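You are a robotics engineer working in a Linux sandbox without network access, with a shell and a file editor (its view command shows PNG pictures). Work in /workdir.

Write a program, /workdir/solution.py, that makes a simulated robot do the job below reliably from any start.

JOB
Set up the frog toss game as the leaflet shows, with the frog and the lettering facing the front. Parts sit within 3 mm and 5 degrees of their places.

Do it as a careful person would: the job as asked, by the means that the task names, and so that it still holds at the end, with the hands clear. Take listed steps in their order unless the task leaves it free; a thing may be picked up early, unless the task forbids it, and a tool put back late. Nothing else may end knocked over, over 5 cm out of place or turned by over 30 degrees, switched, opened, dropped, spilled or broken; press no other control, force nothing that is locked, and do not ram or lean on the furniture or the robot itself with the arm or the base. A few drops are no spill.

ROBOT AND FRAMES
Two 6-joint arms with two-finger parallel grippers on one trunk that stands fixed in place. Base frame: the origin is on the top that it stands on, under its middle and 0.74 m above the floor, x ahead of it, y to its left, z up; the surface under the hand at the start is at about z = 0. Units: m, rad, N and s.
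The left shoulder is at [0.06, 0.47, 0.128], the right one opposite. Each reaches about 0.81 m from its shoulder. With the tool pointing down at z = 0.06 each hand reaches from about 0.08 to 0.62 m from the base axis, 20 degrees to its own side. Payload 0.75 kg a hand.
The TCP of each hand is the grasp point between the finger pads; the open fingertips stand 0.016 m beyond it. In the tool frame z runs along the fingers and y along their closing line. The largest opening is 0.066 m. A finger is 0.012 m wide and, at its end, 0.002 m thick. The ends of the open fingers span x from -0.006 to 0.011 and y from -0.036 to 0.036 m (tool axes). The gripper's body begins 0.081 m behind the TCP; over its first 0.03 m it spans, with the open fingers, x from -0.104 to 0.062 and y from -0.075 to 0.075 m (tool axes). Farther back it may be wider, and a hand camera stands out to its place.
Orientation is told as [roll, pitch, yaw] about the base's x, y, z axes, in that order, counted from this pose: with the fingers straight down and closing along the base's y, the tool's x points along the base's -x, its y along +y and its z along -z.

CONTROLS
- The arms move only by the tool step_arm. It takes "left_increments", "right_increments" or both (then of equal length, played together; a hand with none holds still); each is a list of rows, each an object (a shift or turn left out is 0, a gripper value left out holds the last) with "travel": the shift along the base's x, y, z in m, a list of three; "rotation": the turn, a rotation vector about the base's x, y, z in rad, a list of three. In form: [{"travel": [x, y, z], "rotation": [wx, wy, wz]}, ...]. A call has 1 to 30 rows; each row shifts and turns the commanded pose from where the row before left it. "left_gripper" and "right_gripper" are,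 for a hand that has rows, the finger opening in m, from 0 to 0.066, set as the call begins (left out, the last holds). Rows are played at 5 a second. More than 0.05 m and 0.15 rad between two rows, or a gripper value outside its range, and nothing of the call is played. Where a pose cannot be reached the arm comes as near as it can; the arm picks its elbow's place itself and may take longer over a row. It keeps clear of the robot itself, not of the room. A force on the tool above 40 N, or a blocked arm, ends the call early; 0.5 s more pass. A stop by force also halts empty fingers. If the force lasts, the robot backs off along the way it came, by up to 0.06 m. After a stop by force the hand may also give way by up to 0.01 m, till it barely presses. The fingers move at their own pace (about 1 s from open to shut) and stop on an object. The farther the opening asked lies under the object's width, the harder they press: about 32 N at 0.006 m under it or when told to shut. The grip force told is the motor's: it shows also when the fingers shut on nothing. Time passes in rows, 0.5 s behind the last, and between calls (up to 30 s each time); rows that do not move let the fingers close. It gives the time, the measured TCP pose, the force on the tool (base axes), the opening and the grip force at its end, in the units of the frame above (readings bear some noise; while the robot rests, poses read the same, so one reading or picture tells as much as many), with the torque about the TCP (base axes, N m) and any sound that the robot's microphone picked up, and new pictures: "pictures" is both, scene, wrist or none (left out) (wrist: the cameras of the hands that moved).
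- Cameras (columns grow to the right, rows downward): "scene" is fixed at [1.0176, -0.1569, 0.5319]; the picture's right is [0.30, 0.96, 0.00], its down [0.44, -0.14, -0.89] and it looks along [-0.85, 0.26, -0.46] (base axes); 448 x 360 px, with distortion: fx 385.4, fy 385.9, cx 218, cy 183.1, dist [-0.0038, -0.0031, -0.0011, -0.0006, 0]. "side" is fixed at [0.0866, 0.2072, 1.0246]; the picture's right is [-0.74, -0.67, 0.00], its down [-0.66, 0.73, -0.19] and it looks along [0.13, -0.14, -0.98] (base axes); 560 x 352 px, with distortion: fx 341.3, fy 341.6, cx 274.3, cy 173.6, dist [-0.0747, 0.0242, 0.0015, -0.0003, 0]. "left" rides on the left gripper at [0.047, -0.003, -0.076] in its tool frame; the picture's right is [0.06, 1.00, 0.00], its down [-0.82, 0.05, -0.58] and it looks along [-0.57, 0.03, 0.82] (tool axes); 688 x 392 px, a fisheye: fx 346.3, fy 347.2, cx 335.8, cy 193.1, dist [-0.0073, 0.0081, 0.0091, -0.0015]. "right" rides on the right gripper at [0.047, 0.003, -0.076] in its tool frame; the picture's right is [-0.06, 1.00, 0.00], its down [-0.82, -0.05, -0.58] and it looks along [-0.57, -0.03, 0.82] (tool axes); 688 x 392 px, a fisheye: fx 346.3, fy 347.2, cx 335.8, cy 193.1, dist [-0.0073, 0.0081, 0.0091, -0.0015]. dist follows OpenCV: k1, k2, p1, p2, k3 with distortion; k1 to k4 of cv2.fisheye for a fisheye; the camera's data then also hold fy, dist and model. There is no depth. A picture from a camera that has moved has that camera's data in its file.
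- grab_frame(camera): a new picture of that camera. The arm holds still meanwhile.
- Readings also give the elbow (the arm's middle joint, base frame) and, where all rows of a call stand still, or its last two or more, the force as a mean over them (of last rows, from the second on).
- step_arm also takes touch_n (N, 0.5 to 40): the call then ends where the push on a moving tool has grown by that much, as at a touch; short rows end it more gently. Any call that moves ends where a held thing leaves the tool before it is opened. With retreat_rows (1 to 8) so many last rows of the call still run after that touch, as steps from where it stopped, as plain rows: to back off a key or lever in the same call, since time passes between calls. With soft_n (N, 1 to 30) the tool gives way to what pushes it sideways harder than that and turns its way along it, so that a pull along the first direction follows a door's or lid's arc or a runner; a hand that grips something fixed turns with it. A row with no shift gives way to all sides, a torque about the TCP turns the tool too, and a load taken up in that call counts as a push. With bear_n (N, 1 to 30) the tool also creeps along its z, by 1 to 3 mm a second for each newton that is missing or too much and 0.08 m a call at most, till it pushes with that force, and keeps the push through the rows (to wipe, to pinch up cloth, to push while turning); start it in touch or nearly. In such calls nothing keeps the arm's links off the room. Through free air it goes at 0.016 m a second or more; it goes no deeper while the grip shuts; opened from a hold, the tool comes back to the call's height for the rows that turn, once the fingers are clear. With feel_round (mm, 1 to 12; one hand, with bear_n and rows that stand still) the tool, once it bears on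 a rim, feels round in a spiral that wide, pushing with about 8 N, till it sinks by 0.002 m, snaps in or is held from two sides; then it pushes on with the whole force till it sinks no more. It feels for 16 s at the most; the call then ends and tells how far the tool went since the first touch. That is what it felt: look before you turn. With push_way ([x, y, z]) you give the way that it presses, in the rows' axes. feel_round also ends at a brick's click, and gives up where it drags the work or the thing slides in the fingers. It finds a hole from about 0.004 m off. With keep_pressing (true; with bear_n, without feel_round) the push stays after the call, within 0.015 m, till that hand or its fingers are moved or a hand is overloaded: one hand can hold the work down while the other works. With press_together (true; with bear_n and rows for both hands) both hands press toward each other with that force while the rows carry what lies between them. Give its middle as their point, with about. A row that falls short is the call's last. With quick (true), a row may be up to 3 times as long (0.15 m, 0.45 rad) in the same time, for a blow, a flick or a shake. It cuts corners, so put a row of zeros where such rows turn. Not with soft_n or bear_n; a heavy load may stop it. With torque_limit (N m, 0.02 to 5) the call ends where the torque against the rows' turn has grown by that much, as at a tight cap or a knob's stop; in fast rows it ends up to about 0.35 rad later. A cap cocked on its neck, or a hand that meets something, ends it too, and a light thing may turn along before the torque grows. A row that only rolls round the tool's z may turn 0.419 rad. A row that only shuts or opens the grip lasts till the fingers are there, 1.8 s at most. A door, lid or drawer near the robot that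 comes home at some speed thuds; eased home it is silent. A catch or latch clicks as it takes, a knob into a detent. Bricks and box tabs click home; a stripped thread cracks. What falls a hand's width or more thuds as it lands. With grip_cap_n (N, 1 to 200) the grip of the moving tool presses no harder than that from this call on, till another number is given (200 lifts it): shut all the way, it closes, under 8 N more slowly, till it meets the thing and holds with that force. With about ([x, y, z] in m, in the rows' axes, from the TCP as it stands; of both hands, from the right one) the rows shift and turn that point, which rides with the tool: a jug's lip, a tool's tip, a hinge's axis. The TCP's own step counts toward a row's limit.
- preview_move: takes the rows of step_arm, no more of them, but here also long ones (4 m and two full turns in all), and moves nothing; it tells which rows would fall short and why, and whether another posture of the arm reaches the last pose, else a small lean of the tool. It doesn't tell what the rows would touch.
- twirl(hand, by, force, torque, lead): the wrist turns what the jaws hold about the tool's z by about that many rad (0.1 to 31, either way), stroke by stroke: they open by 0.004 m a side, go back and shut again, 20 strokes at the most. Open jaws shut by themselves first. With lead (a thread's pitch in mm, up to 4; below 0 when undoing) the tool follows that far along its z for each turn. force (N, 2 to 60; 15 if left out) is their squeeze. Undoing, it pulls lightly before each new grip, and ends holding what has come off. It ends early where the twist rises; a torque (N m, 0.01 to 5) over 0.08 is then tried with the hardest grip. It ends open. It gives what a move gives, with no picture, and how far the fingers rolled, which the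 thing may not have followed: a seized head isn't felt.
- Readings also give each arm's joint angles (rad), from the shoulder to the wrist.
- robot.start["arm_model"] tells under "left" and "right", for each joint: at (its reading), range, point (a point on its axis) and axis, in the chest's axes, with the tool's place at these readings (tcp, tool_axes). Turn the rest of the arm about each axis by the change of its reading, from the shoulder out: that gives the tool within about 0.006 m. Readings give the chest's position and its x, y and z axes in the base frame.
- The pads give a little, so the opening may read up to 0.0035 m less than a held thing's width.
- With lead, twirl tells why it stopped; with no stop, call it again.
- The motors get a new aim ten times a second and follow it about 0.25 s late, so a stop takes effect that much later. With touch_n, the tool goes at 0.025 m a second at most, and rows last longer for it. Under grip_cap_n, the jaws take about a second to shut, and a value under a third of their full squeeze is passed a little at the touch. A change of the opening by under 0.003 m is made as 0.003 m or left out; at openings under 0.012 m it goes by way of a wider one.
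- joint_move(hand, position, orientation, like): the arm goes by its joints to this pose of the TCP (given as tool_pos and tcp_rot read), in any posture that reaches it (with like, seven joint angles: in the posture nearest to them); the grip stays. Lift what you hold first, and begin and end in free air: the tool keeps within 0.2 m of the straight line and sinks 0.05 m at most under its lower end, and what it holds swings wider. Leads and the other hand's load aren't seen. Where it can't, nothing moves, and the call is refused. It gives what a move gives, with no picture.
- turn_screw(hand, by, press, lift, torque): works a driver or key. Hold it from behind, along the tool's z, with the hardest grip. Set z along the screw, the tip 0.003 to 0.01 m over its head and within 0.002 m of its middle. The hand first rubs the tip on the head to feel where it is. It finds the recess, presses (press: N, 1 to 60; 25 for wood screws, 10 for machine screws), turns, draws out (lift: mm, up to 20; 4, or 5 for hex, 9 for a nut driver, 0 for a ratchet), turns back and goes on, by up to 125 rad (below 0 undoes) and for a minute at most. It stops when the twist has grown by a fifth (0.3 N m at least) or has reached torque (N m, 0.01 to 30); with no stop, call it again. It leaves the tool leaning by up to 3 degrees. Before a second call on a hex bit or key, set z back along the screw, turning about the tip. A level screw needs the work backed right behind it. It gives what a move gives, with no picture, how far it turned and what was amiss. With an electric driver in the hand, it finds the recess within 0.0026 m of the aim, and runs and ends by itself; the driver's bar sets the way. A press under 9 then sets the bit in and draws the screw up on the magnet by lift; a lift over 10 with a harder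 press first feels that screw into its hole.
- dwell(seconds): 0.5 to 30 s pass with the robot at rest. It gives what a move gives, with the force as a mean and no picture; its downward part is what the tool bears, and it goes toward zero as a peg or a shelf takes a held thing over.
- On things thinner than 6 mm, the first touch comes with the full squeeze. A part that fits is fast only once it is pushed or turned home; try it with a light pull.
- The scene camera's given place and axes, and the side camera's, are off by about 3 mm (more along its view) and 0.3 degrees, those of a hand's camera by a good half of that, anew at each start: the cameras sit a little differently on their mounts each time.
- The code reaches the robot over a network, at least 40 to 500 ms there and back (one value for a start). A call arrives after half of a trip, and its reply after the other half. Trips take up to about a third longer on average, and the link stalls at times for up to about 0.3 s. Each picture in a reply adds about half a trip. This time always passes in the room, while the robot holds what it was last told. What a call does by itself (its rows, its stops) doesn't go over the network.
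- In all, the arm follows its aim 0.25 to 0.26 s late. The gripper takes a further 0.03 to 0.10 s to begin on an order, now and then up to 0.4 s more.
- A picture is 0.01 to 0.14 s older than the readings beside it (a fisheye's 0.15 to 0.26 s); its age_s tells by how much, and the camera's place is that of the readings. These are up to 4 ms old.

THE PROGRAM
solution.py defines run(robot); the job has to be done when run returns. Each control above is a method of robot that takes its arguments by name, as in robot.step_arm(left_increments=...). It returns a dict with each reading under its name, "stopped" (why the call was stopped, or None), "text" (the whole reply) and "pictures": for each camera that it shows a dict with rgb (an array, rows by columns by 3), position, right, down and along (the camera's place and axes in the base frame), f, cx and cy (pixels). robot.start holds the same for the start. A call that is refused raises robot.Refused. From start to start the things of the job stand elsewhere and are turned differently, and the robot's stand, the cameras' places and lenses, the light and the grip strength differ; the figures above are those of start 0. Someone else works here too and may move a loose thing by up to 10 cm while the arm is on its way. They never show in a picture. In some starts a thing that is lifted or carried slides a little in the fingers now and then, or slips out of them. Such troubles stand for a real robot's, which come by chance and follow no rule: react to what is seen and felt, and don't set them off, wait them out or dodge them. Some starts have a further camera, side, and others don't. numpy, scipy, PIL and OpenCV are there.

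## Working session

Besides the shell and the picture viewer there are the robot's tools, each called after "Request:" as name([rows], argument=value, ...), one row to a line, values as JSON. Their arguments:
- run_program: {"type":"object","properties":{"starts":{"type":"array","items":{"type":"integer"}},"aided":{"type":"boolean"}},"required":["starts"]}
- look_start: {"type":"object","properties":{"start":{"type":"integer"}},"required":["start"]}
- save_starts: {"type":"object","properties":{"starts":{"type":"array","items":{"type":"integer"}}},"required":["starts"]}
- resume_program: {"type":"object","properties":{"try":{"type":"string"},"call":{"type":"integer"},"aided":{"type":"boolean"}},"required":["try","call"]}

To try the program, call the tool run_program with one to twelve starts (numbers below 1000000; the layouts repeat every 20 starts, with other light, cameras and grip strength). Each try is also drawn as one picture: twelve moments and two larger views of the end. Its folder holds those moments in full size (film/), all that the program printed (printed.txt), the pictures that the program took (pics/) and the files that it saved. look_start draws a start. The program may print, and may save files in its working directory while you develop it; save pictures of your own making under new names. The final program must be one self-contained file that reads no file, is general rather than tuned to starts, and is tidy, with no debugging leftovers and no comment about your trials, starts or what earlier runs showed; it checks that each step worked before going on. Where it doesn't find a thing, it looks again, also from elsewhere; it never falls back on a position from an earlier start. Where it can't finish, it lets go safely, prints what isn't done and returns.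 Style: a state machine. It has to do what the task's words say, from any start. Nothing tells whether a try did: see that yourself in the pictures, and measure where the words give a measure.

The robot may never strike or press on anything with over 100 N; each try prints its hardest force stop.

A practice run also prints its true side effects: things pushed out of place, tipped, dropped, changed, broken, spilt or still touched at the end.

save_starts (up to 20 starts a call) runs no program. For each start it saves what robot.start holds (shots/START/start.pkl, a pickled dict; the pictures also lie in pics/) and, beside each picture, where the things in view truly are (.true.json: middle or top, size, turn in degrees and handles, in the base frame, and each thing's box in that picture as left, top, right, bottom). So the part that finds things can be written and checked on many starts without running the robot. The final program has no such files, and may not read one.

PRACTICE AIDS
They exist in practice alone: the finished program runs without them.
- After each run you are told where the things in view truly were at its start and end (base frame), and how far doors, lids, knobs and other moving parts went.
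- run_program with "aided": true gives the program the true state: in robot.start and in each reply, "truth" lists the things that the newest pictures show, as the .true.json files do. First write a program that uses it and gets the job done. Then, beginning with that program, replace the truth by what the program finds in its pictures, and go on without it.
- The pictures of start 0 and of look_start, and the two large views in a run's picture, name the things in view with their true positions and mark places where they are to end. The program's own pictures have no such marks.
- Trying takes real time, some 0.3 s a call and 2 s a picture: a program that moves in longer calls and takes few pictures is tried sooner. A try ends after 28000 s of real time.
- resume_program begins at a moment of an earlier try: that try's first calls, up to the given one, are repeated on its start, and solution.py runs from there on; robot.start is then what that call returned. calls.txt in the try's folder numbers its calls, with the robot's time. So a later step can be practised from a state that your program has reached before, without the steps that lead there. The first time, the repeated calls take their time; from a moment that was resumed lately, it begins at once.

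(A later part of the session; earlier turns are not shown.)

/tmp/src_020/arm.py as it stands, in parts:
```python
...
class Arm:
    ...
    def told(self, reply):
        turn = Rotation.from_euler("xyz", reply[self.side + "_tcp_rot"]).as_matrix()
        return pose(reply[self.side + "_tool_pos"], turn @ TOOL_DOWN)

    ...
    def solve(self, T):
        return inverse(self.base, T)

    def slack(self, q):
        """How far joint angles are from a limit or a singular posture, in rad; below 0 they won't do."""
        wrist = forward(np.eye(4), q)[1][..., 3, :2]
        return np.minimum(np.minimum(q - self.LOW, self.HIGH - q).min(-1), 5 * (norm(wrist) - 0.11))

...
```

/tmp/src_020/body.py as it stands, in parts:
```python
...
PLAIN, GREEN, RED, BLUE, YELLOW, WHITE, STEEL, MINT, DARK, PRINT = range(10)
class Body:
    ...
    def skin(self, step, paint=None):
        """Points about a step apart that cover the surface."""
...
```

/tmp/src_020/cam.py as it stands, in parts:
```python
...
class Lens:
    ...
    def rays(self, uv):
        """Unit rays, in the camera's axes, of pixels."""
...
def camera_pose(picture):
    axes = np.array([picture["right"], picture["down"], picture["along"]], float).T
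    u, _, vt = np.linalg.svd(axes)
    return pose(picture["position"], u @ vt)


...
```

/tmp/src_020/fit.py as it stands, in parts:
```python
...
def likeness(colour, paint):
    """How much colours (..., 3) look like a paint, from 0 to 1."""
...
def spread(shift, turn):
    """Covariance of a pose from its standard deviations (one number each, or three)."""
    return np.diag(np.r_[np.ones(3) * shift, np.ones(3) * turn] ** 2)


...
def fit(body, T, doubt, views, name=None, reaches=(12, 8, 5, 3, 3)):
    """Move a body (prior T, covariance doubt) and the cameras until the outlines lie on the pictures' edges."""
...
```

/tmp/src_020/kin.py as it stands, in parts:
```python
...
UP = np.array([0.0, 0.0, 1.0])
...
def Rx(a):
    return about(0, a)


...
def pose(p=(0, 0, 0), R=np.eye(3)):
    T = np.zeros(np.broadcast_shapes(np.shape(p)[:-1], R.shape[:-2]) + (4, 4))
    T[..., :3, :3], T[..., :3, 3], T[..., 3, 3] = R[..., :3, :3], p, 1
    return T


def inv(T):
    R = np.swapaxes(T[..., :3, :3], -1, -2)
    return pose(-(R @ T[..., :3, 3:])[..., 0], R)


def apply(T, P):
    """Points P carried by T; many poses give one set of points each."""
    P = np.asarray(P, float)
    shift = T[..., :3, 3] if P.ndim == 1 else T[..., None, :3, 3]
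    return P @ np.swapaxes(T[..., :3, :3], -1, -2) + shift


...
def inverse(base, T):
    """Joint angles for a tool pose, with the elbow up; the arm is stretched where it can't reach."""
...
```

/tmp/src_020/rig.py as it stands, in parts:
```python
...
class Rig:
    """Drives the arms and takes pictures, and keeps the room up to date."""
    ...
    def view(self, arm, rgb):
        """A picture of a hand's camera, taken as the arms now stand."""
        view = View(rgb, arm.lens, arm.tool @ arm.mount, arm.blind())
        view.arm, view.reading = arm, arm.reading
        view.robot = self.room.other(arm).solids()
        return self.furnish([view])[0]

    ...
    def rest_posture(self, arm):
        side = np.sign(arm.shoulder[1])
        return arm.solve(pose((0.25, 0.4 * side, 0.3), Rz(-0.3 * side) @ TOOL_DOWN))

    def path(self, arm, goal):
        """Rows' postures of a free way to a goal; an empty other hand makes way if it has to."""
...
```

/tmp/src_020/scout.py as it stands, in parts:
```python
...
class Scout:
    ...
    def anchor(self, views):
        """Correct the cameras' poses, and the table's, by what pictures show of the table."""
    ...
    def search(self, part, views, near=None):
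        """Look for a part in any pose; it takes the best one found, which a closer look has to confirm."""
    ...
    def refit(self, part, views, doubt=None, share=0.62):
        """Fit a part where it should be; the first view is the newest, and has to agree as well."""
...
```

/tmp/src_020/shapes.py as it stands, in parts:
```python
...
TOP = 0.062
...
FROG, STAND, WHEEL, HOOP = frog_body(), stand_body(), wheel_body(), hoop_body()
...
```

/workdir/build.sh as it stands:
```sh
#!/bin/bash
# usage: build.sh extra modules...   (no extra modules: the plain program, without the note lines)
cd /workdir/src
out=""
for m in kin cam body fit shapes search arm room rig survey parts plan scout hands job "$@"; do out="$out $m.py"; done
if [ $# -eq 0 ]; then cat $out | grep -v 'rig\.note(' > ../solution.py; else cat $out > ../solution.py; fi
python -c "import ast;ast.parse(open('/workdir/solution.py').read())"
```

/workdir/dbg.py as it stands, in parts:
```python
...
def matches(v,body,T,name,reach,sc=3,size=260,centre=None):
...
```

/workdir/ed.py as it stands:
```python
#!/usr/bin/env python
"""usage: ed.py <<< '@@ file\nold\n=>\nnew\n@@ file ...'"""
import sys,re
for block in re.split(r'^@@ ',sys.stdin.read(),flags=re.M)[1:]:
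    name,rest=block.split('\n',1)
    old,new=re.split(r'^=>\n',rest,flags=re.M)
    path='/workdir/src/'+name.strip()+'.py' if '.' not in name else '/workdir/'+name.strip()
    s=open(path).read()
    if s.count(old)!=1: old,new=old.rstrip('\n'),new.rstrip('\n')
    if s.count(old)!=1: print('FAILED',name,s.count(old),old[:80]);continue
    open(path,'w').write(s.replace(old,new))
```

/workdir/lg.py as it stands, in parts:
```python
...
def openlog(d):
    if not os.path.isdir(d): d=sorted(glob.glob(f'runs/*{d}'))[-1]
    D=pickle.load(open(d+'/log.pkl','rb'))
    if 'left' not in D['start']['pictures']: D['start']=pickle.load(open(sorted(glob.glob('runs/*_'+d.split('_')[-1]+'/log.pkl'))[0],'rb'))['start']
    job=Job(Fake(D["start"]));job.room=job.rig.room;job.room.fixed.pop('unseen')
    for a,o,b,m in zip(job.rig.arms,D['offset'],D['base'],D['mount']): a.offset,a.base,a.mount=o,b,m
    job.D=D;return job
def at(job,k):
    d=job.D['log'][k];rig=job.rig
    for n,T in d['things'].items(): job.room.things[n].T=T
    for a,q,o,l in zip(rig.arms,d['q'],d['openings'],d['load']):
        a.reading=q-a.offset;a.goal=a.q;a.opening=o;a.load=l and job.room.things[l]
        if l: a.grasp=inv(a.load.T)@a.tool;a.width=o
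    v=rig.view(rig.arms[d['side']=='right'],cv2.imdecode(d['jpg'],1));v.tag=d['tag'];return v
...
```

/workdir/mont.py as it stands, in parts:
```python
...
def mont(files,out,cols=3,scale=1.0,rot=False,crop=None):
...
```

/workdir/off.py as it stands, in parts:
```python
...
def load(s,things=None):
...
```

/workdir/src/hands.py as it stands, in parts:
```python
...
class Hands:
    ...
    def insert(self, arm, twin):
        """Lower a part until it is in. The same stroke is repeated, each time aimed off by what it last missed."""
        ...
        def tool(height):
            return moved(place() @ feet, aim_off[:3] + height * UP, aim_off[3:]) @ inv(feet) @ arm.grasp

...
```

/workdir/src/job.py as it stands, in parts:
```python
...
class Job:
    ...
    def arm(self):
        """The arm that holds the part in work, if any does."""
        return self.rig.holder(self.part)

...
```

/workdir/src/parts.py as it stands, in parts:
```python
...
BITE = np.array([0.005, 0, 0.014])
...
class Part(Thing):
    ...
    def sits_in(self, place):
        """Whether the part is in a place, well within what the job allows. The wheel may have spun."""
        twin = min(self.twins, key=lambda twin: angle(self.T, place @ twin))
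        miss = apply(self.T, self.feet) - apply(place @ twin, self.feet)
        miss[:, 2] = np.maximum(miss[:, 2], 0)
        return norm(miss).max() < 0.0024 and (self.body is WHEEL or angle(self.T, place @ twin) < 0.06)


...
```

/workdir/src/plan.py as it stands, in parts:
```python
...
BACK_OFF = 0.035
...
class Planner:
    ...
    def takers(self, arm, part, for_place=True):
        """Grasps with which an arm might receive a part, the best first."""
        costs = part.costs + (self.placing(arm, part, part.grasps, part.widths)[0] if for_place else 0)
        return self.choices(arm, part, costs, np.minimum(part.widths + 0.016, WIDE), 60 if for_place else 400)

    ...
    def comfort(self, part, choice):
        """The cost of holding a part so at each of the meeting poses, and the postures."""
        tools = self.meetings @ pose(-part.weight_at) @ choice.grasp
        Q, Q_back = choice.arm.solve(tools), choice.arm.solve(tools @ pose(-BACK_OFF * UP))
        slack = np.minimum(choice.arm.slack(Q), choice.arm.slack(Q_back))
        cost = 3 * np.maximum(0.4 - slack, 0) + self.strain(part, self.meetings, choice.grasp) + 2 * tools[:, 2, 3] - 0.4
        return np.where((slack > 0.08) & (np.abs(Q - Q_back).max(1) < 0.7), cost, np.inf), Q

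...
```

View /workdir/v/a.png

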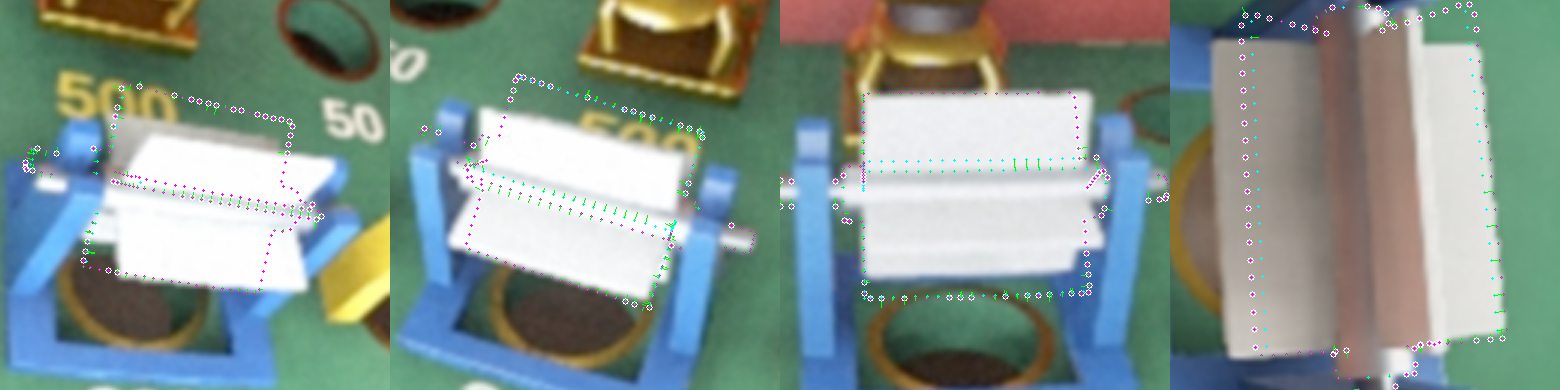

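```bash
cd /workdir && ./ed.py <<'E'
@@ scout
            wider = fit(part.body, T, 9 * doubt, views, part.name, (24, 16, 12, 8, 5, 3, 3))
            result = wider if wider.share > result.share + 0.05 and wider.merit > result.merit else result
=>
            others = [fit(part.body, T, 9 * doubt, views, part.name, (24, 16, 12, 8, 5, 3, 3))]
            if part.body is WHEEL and not arm and T[2, 3] > TOP + 0.025:
                # In its stand the wheel may have spun.
                others += [fit(WHEEL, T @ pose(R=Rx(k * np.pi / 10)), doubt, views, part.name) for k in range(1, 5)]
            other = max(others, key=lambda other: other.merit)
            result = other if other.share > result.share + 0.05 and other.merit > result.merit else result
E
cat > /tmp/a.py <<'E'
import sys;sys.path.insert(0,'/workdir')
from lg import *
job=openlog('023_start112');Rig.note=lambda s,*a:print(a[0],a[2:]) if a[0]=='refit' else 0
vs=job.scout.anchor([at(job,k) for k in (45,46,47)]);p=job.room.things['mill wheel'];p.place=p.places[0]
print(job.scout.refit(p,vs,spread(.002,.03),.52),p.sits_in(job.table.T@p.place))
E
OMP_NUM_THREADS=1 python /tmp/a.py; ls runs/020_start106/pics | grep png | sed -n 36,100p | tr '\n' ' '; cat mont.py | head -20
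```

```text
refit (np.float64(0.8610271903323263), array([ 87, 107,  91]), array([ 98, 127, 106]), array([  0.05,  -0.25,  -0.19, 779.26, 110.88,   0.9 ]))
True True
078_right.png 081_left.png 082_right.png 087_left.png 088_right.png 090_left.png 091_right.png 094_left.png 095_right.png 096_left.png 099_left.png 100_left.png 101_right.png 105_right.png 106_right.png 110_left.png 118_left.png 120_right.png 122_right.png 123_left.png 126_right.png 129_right.png 130_right.png 131_right.png 132_right.png 134_right.png 135_right.png 136_right.png 137_right.png 138_right.png 139_right.png 140_right.png 142_right.png 143_right.png 144_right.png 145_right.png 146_right.png 147_right.png 150_right.png 151_right.png 152_right.png 153_right.png 154_right.png 155_right.png 156_right.png 158_right.png 159_right.png 160_right.png 161_right.png 162_right.png 163_right.png 164_right.png 165_right.png 167_right.png 168_right.png 169_right.png 171_right.png 172_right.png 173_right.png 174_right.png 176_right.png 177_right.png 178_right.png 179_right.png 181_right.png import cv2,numpy as np,sys,glob,os
def mont(files,out,cols=3,scale=1.0,rot=False,crop=None):
    ims=[]
    for f in files:
        im=cv2.imread(f) if isinstance(f,str) else f
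        if crop: im=im[crop[1]:crop[3],crop[0]:crop[2]]
        if rot: im=im[::-1,::-1]
        im=cv2.resize(np.ascontiguousarray(im),None,fx=scale,fy=scale,interpolation=cv2.INTER_CUBIC if scale>1 else cv2.INTER_AREA)
        if isinstance(f,str): cv2.putText(im,os.path.basename(f)[:-4],(3,15),0,0.5,(0,255,255),1)
        ims.append(im)
    H=max(i.shape[0] for i in ims);W=max(i.shape[1] for i in ims)
    ims=[cv2.copyMakeBorder(i,0,H-i.shape[0],0,W-i.shape[1],cv2.BORDER_CONSTANT) for i in ims]
    while len(ims)%cols: ims.append(ims[0]*0)
    cv2.imwrite(out,np.vstack([np.hstack(ims[i:i+cols]) for i in range(0,len(ims),cols)]))
```

```bash
cd /workdir && python -c "
from mont import *
import glob
f=[glob.glob('runs/020_start106/pics/%03d_*.png'%k)[0] for k in (110,118,120,122,123,126,129,134,142)]
mont(f,'v/a.png',3,.7)"
```

```text
(no output)
```

View /workdir/v/a.png

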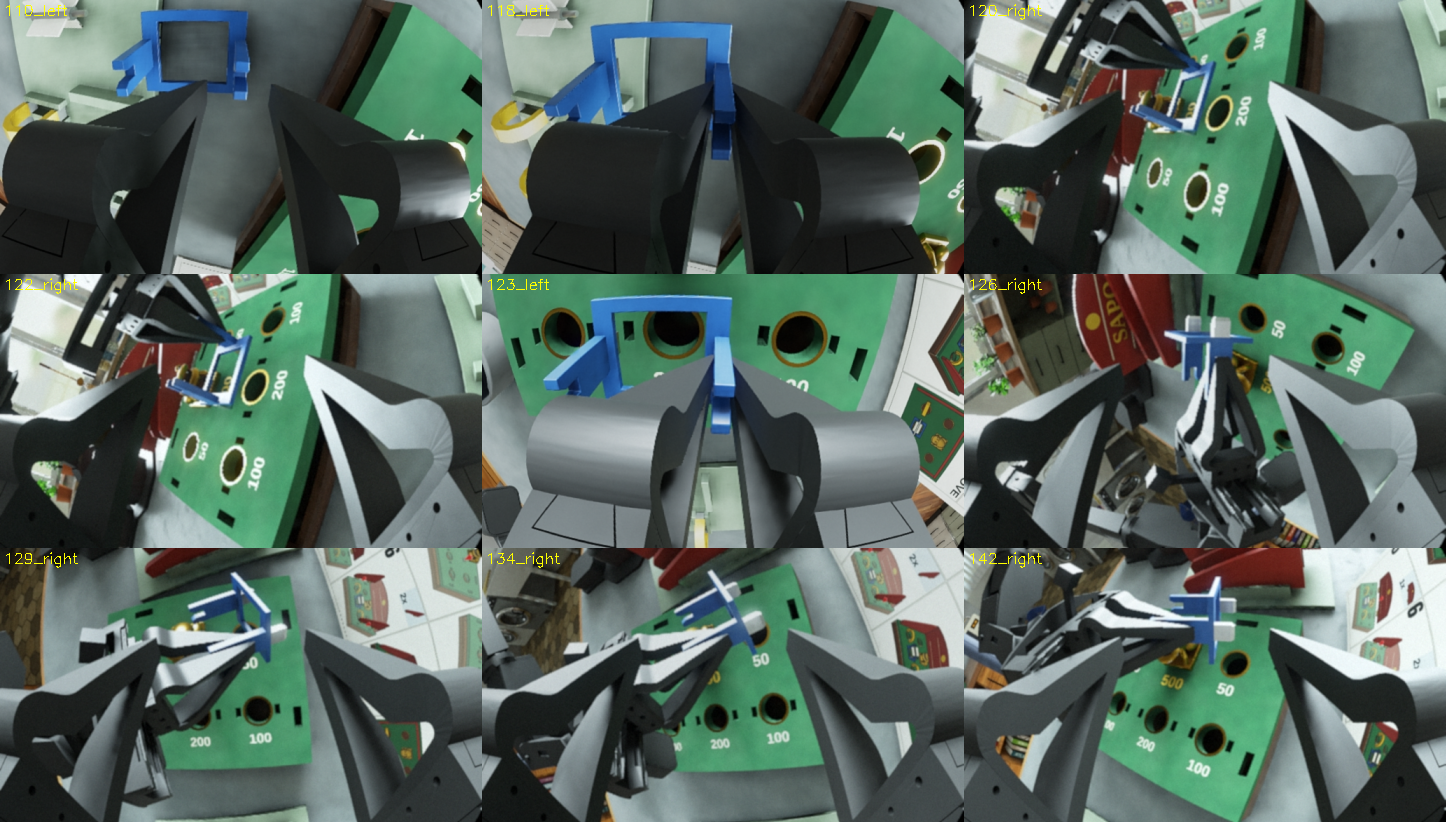

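```bash
cd /workdir && cat dbg.py | head -30; cat > nolog.py <<'E'
# views from the pics of a run without a log, with the calibration of a logged run of the same start
from dbg import *
import json
def set_arm(job,run,k,opening):
    f=glob.glob(f'runs/{run}/pics/{k:03d}_*.png')[0];side=f[-9:-4].strip('_');arm=job.rig.arms[side=='right'];j=json.load(open(f[:-4]+'.json'))
    st=job.D['start'];m=inv(arm.told(st))@camera_pose(st['pictures'][side])
    arm.reading=inverse(arm.drawn_base,camera_pose(j)@inv(m));arm.goal=arm.q;arm.opening=opening
    return arm,cv2.imread(f)[...,::-1]
E
cat > /tmp/a.py <<'E'
import sys;sys.path.insert(0,'/workdir')
from nolog import *
job=openlog('021_start106');rig=job.rig;run='020_start106';np.set_printoptions(precision=1,suppress=True)
k=next(k for k,d in enumerate(job.D['log']) if d['tag'].strip()=='pick mill stand');at(job,k);p=job.room.things['mill stand']
Rig.note=lambda s,*a:print(*a)
L,rgb=set_arm(job,run,110,.026);job.scout.refit(p,[rig.view(L,rgb)],spread(.004,.1))
G=inv(p.T)@L.tool@pose(BACK_OFF*UP);print(1000*apply(G,BITE),G[:3,2])
L,rgb=set_arm(job,run,118,.005);L.load,L.grasp,L.width=p,G,.0058;p.T=L.tool@inv(G);v0=rig.view(L,rgb);print(job.scout.refit(p,[v0],share=.55))
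L,rgb=set_arm(job,run,123,.005);p.T=L.tool@inv(L.grasp);R,rgb2=set_arm(job,run,122,.066)
vs=job.scout.anchor([rig.view(R,rgb2),rig.view(L,rgb)]);print(job.scout.refit(p,vs))
r=fit(p.body,p.T,spread(.003,.05),vs,p.name);ims=[]
for v,c in zip(vs,r.cameras): v.camera=c;ims.append(matches(v,p.body,r.T,p.name,3,sc=4 if v is vs[0] else 2,size=130 if v is vs[0] else 260))
mont(ims,'v/a.png',cols=2)
E
OMP_NUM_THREADS=1 python /tmp/a.py
```

```text
from lg import *
def matches(v,body,T,name,reach,sc=3,size=260,centre=None):
    im=(255*(np.clip(v.rgb,0,255)[:,:,::-1]/255)**.7).astype(np.uint8);im=cv2.resize(im,None,fx=sc,fy=sc,interpolation=cv2.INTER_CUBIC)
    P,n,paint=expected_edges(v,body,T,name,reach<=3);uv=v.pixels(apply(T,P));o,w=find_edges(v,uv,n,paint,reach)
    for u,nn,oo,ww,p in zip(uv,n,o,w,paint):
        a=((u+.5)*sc).astype(int);b=((u+nn*oo+.5)*sc).astype(int)
        cv2.circle(im,tuple(map(int,a)),1,(255,255,0) if p==PLAIN else (255,0,255),-1)
        if ww>0: cv2.line(im,tuple(map(int,a)),tuple(map(int,b)),(0,255,0),1)
        if p!=PLAIN and (ww==0 or abs(oo)>1.5): cv2.circle(im,tuple(map(int,a)),3,(255,255,255),1)
    u=(v.pixels(apply(T,body.middle) if centre is None else centre)*sc).astype(int);h=size*sc//2;im=cv2.copyMakeBorder(im,h,h,h,h,cv2.BORDER_CONSTANT);u=np.clip(u,0,[im.shape[1]-2*h,im.shape[0]-2*h])
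    return np.ascontiguousarray(im[u[1]:u[1]+2*h,u[0]:u[0]+2*h][::-1,::-1])
refit mill stand 0.9615384615384616 [200] [208] [ 0.   0.9  0.1 -9.  -6.2  8.7]
[26.8 -1.  19.9] [ 0.  0. -1.]
refit mill stand 0.84375 [108] [128] [ 1.   0.3  3.4  4.8  0.7 -0.7]
True
table 0.9393939393939394 [346 181] [-0.4 -0.2  0.  -0.  -0.   0.9]
refit mill stand 0.5552407932011332 [118  78] [212 141] [ 0.8  0.   0.8 -1.3 -0.1  0.7]
False
```

View /workdir/v/a.png

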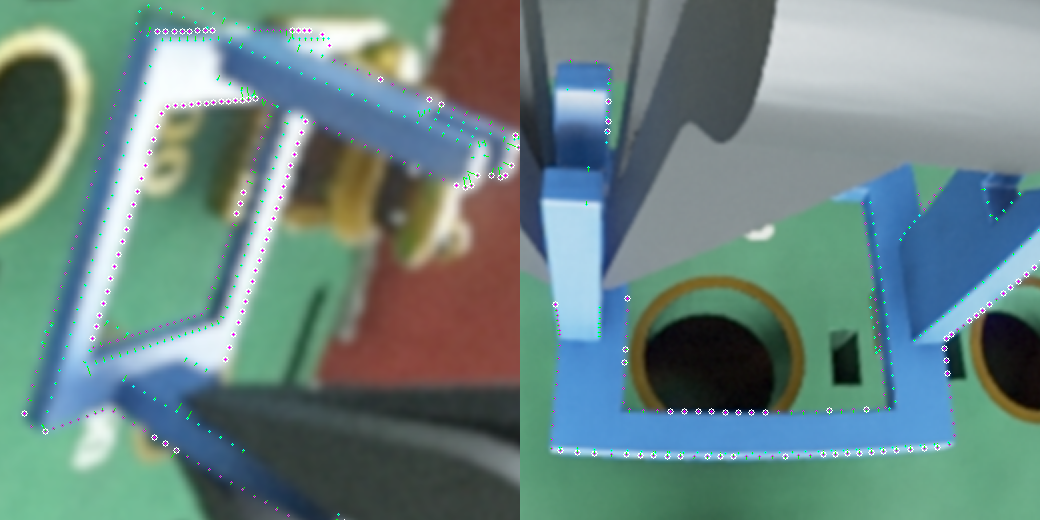

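```bash
cd /workdir && cat e4.py; cat >> /tmp/a.py <<'E'
ims=[]
for trio in ((126,129,130,131),(132,134,135,136),(137,138,139,140),(142,143,144,145)):
    L.load=None;L.reading=rig.rest_posture(L)-L.offset
    vs=[rig.view(*set_arm(job,run,k,.066)) for k in trio[1:]]
    A=np.array([np.eye(3)-np.outer(d,d) for d in [v.camera[:3,:3]@v.lens.rays(np.median(np.argwhere((likeness(v.rgb,BLUE)>.9)&~v.blind),0)[::-1]) for v in vs]]);c=np.linalg.solve(A.sum(0),sum(a@v.camera[:3,3] for a,v in zip(A,vs)))
    P=p.body.skin(.003,BLUE);Ts=search([(BLUE,P)],pose(c,job.scout.TURNS)@pose(-P.mean(0)),np.repeat([.008,.35],3),vs,.003,[p.name],p.twins)[0]
    r=max((fit(p.body,T,spread(.005,.2),vs,p.name) for T in Ts),key=lambda r:r.merit)
    T=min([r.T@t for t in p.twins],key=lambda T:-apply(T@L.grasp,BITE)[1]*0-L.slack(L.solve(T@L.grasp)));best=None
    for t in p.twins:
        L.reading=L.solve(r.T@t@L.grasp)-L.offset;ws=[rig.view(*set_arm(job,run,k,.066)) for k in trio[1:]];q=fit(p.body,r.T,spread(.002,.03),ws,p.name)
        if best is None or q.share>best[0].share: best=q,ws
    q,ws=best;print(trio,round(q.share,2),q.matched,q.expected)
    for v,c in zip(ws,q.cameras): v.camera=c;ims.append(matches(v,p.body,q.T,p.name,3,sc=2,size=150))
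mont(ims[:12],'v/a.png',cols=6)
E
export OMP_NUM_THREADS=1; python /tmp/a.py | tail -6; python e4.py stand > /tmp/e4_before.txt; tail -4 /tmp/e4_before.txt | cut -c1-300
```

```text
# shares of right and wrong poses: python e4.py kinds...   (view sets cached in v/sets.pkl)
from lg import *
import collections
res=collections.defaultdict(list);rg=np.random.default_rng(0);kinds=sys.argv[1:]
for d in sorted(glob.glob('runs/01[789]_start*')+glob.glob('runs/02[01]_start*')):
    job=openlog(d);L=job.D['log'];seen=collections.Counter();k=0
    while k<len(L):
        j=k
        while j<len(L) and L[j]['tag']==L[k]['tag']: j+=1
        t=L[k]['tag'].split();ks=list(range(k,j));k=j
        if not t: continue
        name=' '.join(t[1:]);seen[t[0],name]+=1
        if seen[t[0],name]>1: continue
        if t[0]=='find' and len(ks) in (2,3) and j<len(L): sets=[(name,ks,j)]
        elif t[0]=='insert' and len(ks)>5: sets=[(name,ks[3:5],ks[5])]
        elif t[0]=='inspect': sets=[(p.name,ks,ks[0]) for p in job.parts]
        else: continue
        for name,ks,ref in sets:
            if name.split()[-1] not in kinds: continue
            vs=[at(job,i) for i in ks];p=job.room.things[name]
            if t[0]=='find': p.T=L[ref]['things'][name]
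            if p.T is None: continue
            if t[0]!='find':
                try: job.scout.anchor(vs)
                except Trouble: continue
            F=fit(p.body,p.T,spread(.002,.05),job.rig.furnish(vs),name);W=[]
            for i in range(3):
                c=apply(F.T,p.body.middle);T=pose(c+unit(rg.normal(size=3))*0.008,rot(unit(rg.normal(size=3))*(0.5,1.5,3)[i]))@pose(-c)@F.T;G=fit(p.body,T,spread(.005,.2),vs,name)
                if min(np.max(norm(apply(G.T@tw,p.body.corners)-apply(F.T,p.body.corners))) for tw in p.twins)>0.005 and G.matched.sum()>25: W.append((G.share,G.merit))
            res[name.split()[-1],t[0]].append((F.share,F.merit,max(W,default=(0,0))[0],max([w[1] for w in W],default=-99),d.split('start')[1]))
for n,r in sorted(res.items()):
    r.sort();print(*n,len(r),'right',np.array([x[0] for x in r])[:5],[x[4] for x in r[:3]],np.mean([x[0] for x in r]).round(2),'wrong',np.sort([x[2] for x in r])[::-1][:4],np.mean([x[2] for x in r]).round(2),'least lead',min(x[1]-x[3] for x in r))
refit mill stand 0.5552407932011332 [118  78] [212 141] [ 0.8  0.   0.8 -1.3 -0.1  0.7]
False
(126, 129, 130, 131) 0.56 [128  80 124] [212 167 211]
(132, 134, 135, 136) 0.36 [76 48 74] [163 174 213]
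(137, 138, 139, 140) 0.37 [93 52 73] [182 188 216]
(142, 143, 144, 145) 0.41 [73 77 73] [213 163 163]Traceback (most recent call last):
  File "/workdir/e4.py", line 6, in <module>
    job=openlog(d);L=job.D['log'];seen=collections.Counter();k=0
  File "/workdir/lg.py", line 8, in openlog
    D=pickle.load(open(d+'/log.pkl','rb'))
                  ~~~~^^^^^^^^^^^^^^^^^^^
FileNotFoundError: [Errno 2] No such file or directory: 'runs/020_start100/log.pkl'
```

View /workdir/v/a.png

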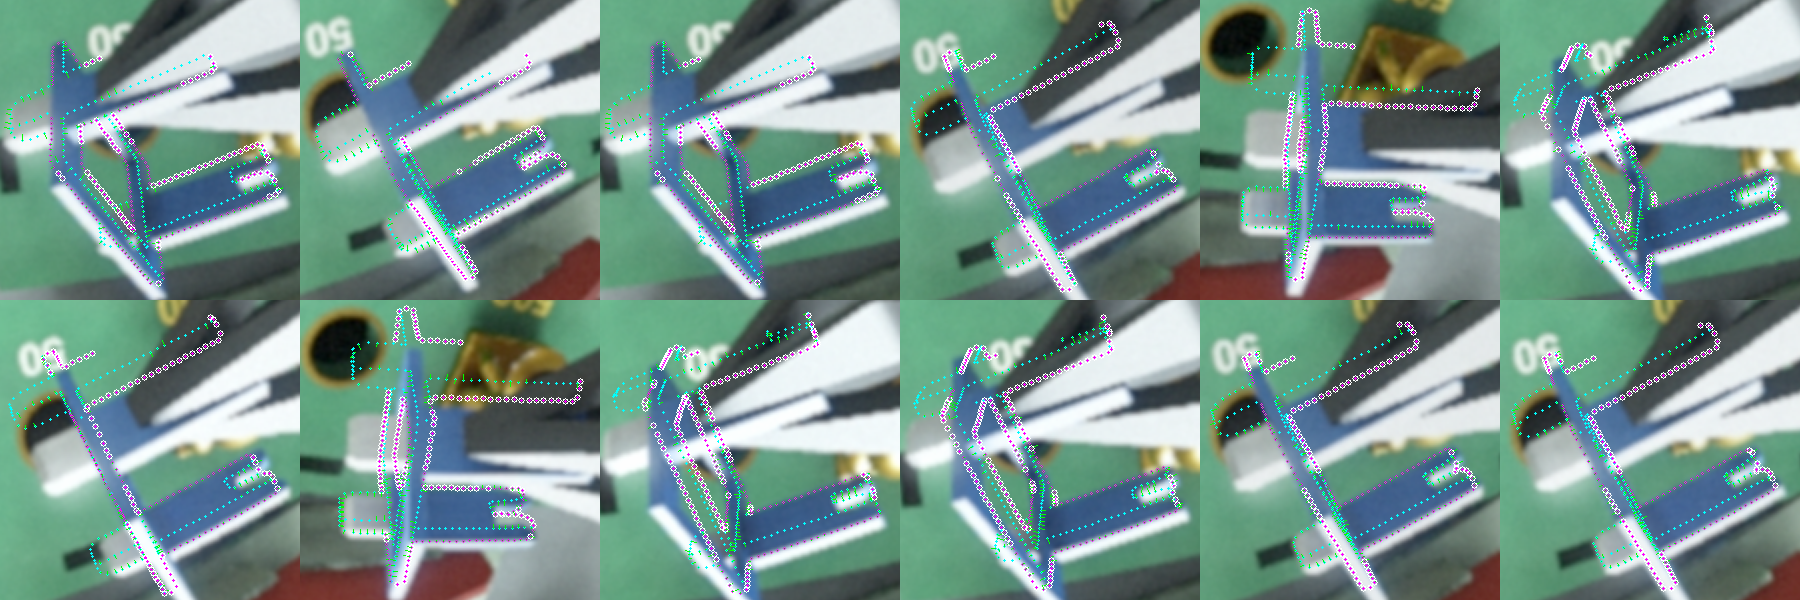

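```bash
cd /workdir && sed -i "s|glob.glob('runs/02\[01\]_start\*')|glob.glob('runs/021_start*')|" e4.py && export OMP_NUM_THREADS=1 && python e4.py stand | cut -c1-200; ./ed.py <<'E'
@@ fit
    if paint == YELLOW:
        # Brass turns white
=>
    if paint == BLUE:
        # The blue turns pale, and then white, where it mirrors a window.
        inside, outside = (np.maximum(likeness(c, BLUE), 0.7 * np.clip((c[..., 2] - 205) / 25, 0, 1) * (c[..., 2] > c[..., 0] - 6))
                           for c in (inside, outside))
        change = np.maximum(0.4 * change, 1.5 * (inside - outside))
    if paint == YELLOW:
        # Brass turns white
E
python /tmp/a.py | tail -6; python e4.py stand | cut -c1-200
```

```text
stand find 26 right [0.73 0.85 0.87 0.89 0.9 ] ['24', '39', '13'] 0.92 wrong [0.54 0.53 0.51 0.49] 0.3 least lead 239.20000000000002
stand insert 26 right [0.77 0.86 0.86 0.88 0.89] ['112', '39', '24'] 0.92 wrong [0.28 0.28 0.27 0.26] 0.19 least lead 195.79999999999998
stand inspect 25 right [0.63 0.74 0.75 0.79 0.83] ['28', '39', '37'] 0.85 wrong [0.57 0.57 0.53 0.5 ] 0.31 least lead 104.6
refit mill stand 0.8342696629213483 [174 123] [212 144] [0.9 0.4 0.9 7.3 0.7 0.4]
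True
(126, 129, 130, 131) 0.86 [176 139 181] [208 164 208]
(132, 134, 135, 136) 0.35 [86 49 55] [165 168 215]
(137, 138, 139, 140) 0.41 [70 48 48] [119 136 147]
(142, 143, 144, 145) 0.46 [25 62 77] [104 119 130]
stand find 26 right [0.73 0.89 0.89 0.91 0.92] ['24', '111', '39'] 0.93 wrong [0.54 0.51 0.48 0.48] 0.3 least lead 239.20000000000002
stand insert 26 right [0.86 0.88 0.88 0.88 0.9 ] ['24', '39', '34'] 0.92 wrong [0.28 0.27 0.27 0.26] 0.19 least lead 211.0
stand inspect 25 right [0.63 0.74 0.74 0.79 0.83] ['28', '37', '39'] 0.86 wrong [0.56 0.54 0.54 0.51] 0.34 least lead 107.0
```

View /workdir/v/a.png

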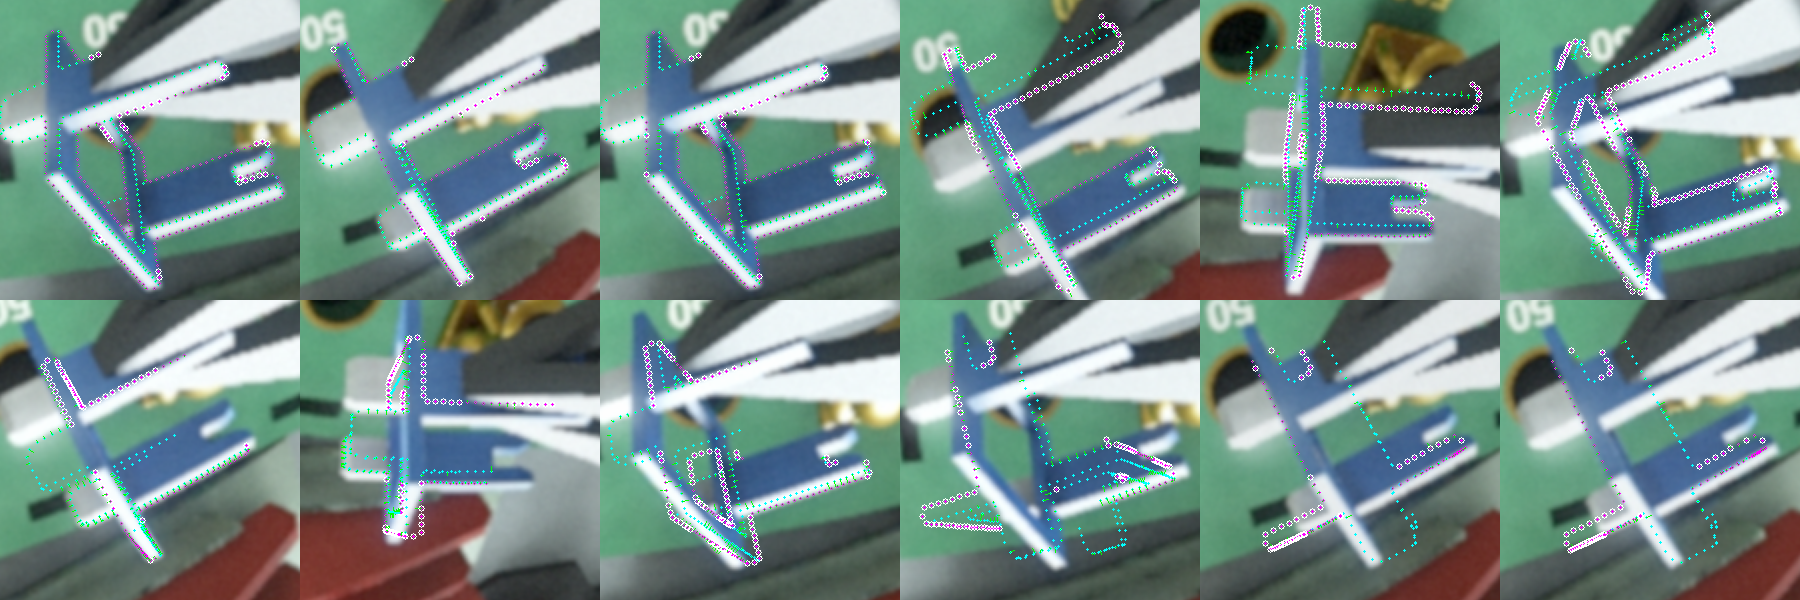

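```bash
cd /workdir && ./ed.py <<'E'
@@ plan
    def meeting(self, part, giver, takers):
        """The giver's best posture for a hand-over to one of the takers, and the cost from there on; or None."""
        room, found = self.room, []
        given, Q = self.comfort(part, giver)
=>
    def meeting(self, part, giver, takers, whim=0.0):
        """The giver's best posture for a hand-over to a taker, and the cost from there on; or None. whim varies the choice."""
        room, found = self.room, []
        given, Q = self.comfort(part, giver)
        given += whim * np.sum(self.meetings[:, :3, :3] * room.random.normal(size=(3, 3)), axis=(1, 2))
@@ job
        meeting = planner.meeting(part, giver, planner.takers(other, part)) or planner.meeting(part, giver, planner.takers(other, part, False))
=>
        meeting = (planner.meeting(part, giver, planner.takers(other, part), 0.3 * (self.troubles > 1))
                   or planner.meeting(part, giver, planner.takers(other, part, False), 0.3 * (self.troubles > 1)))
@@ x_drop
        if DROP["random"].random() < CHANCE:
=>
        if DROP["random"].random() < (0.8 if self.part.paint == RED else 0.5 if self.part.body is FROG else 0.15):
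E
./build.sh x_dev x_drop
```

```text
(no output)
```

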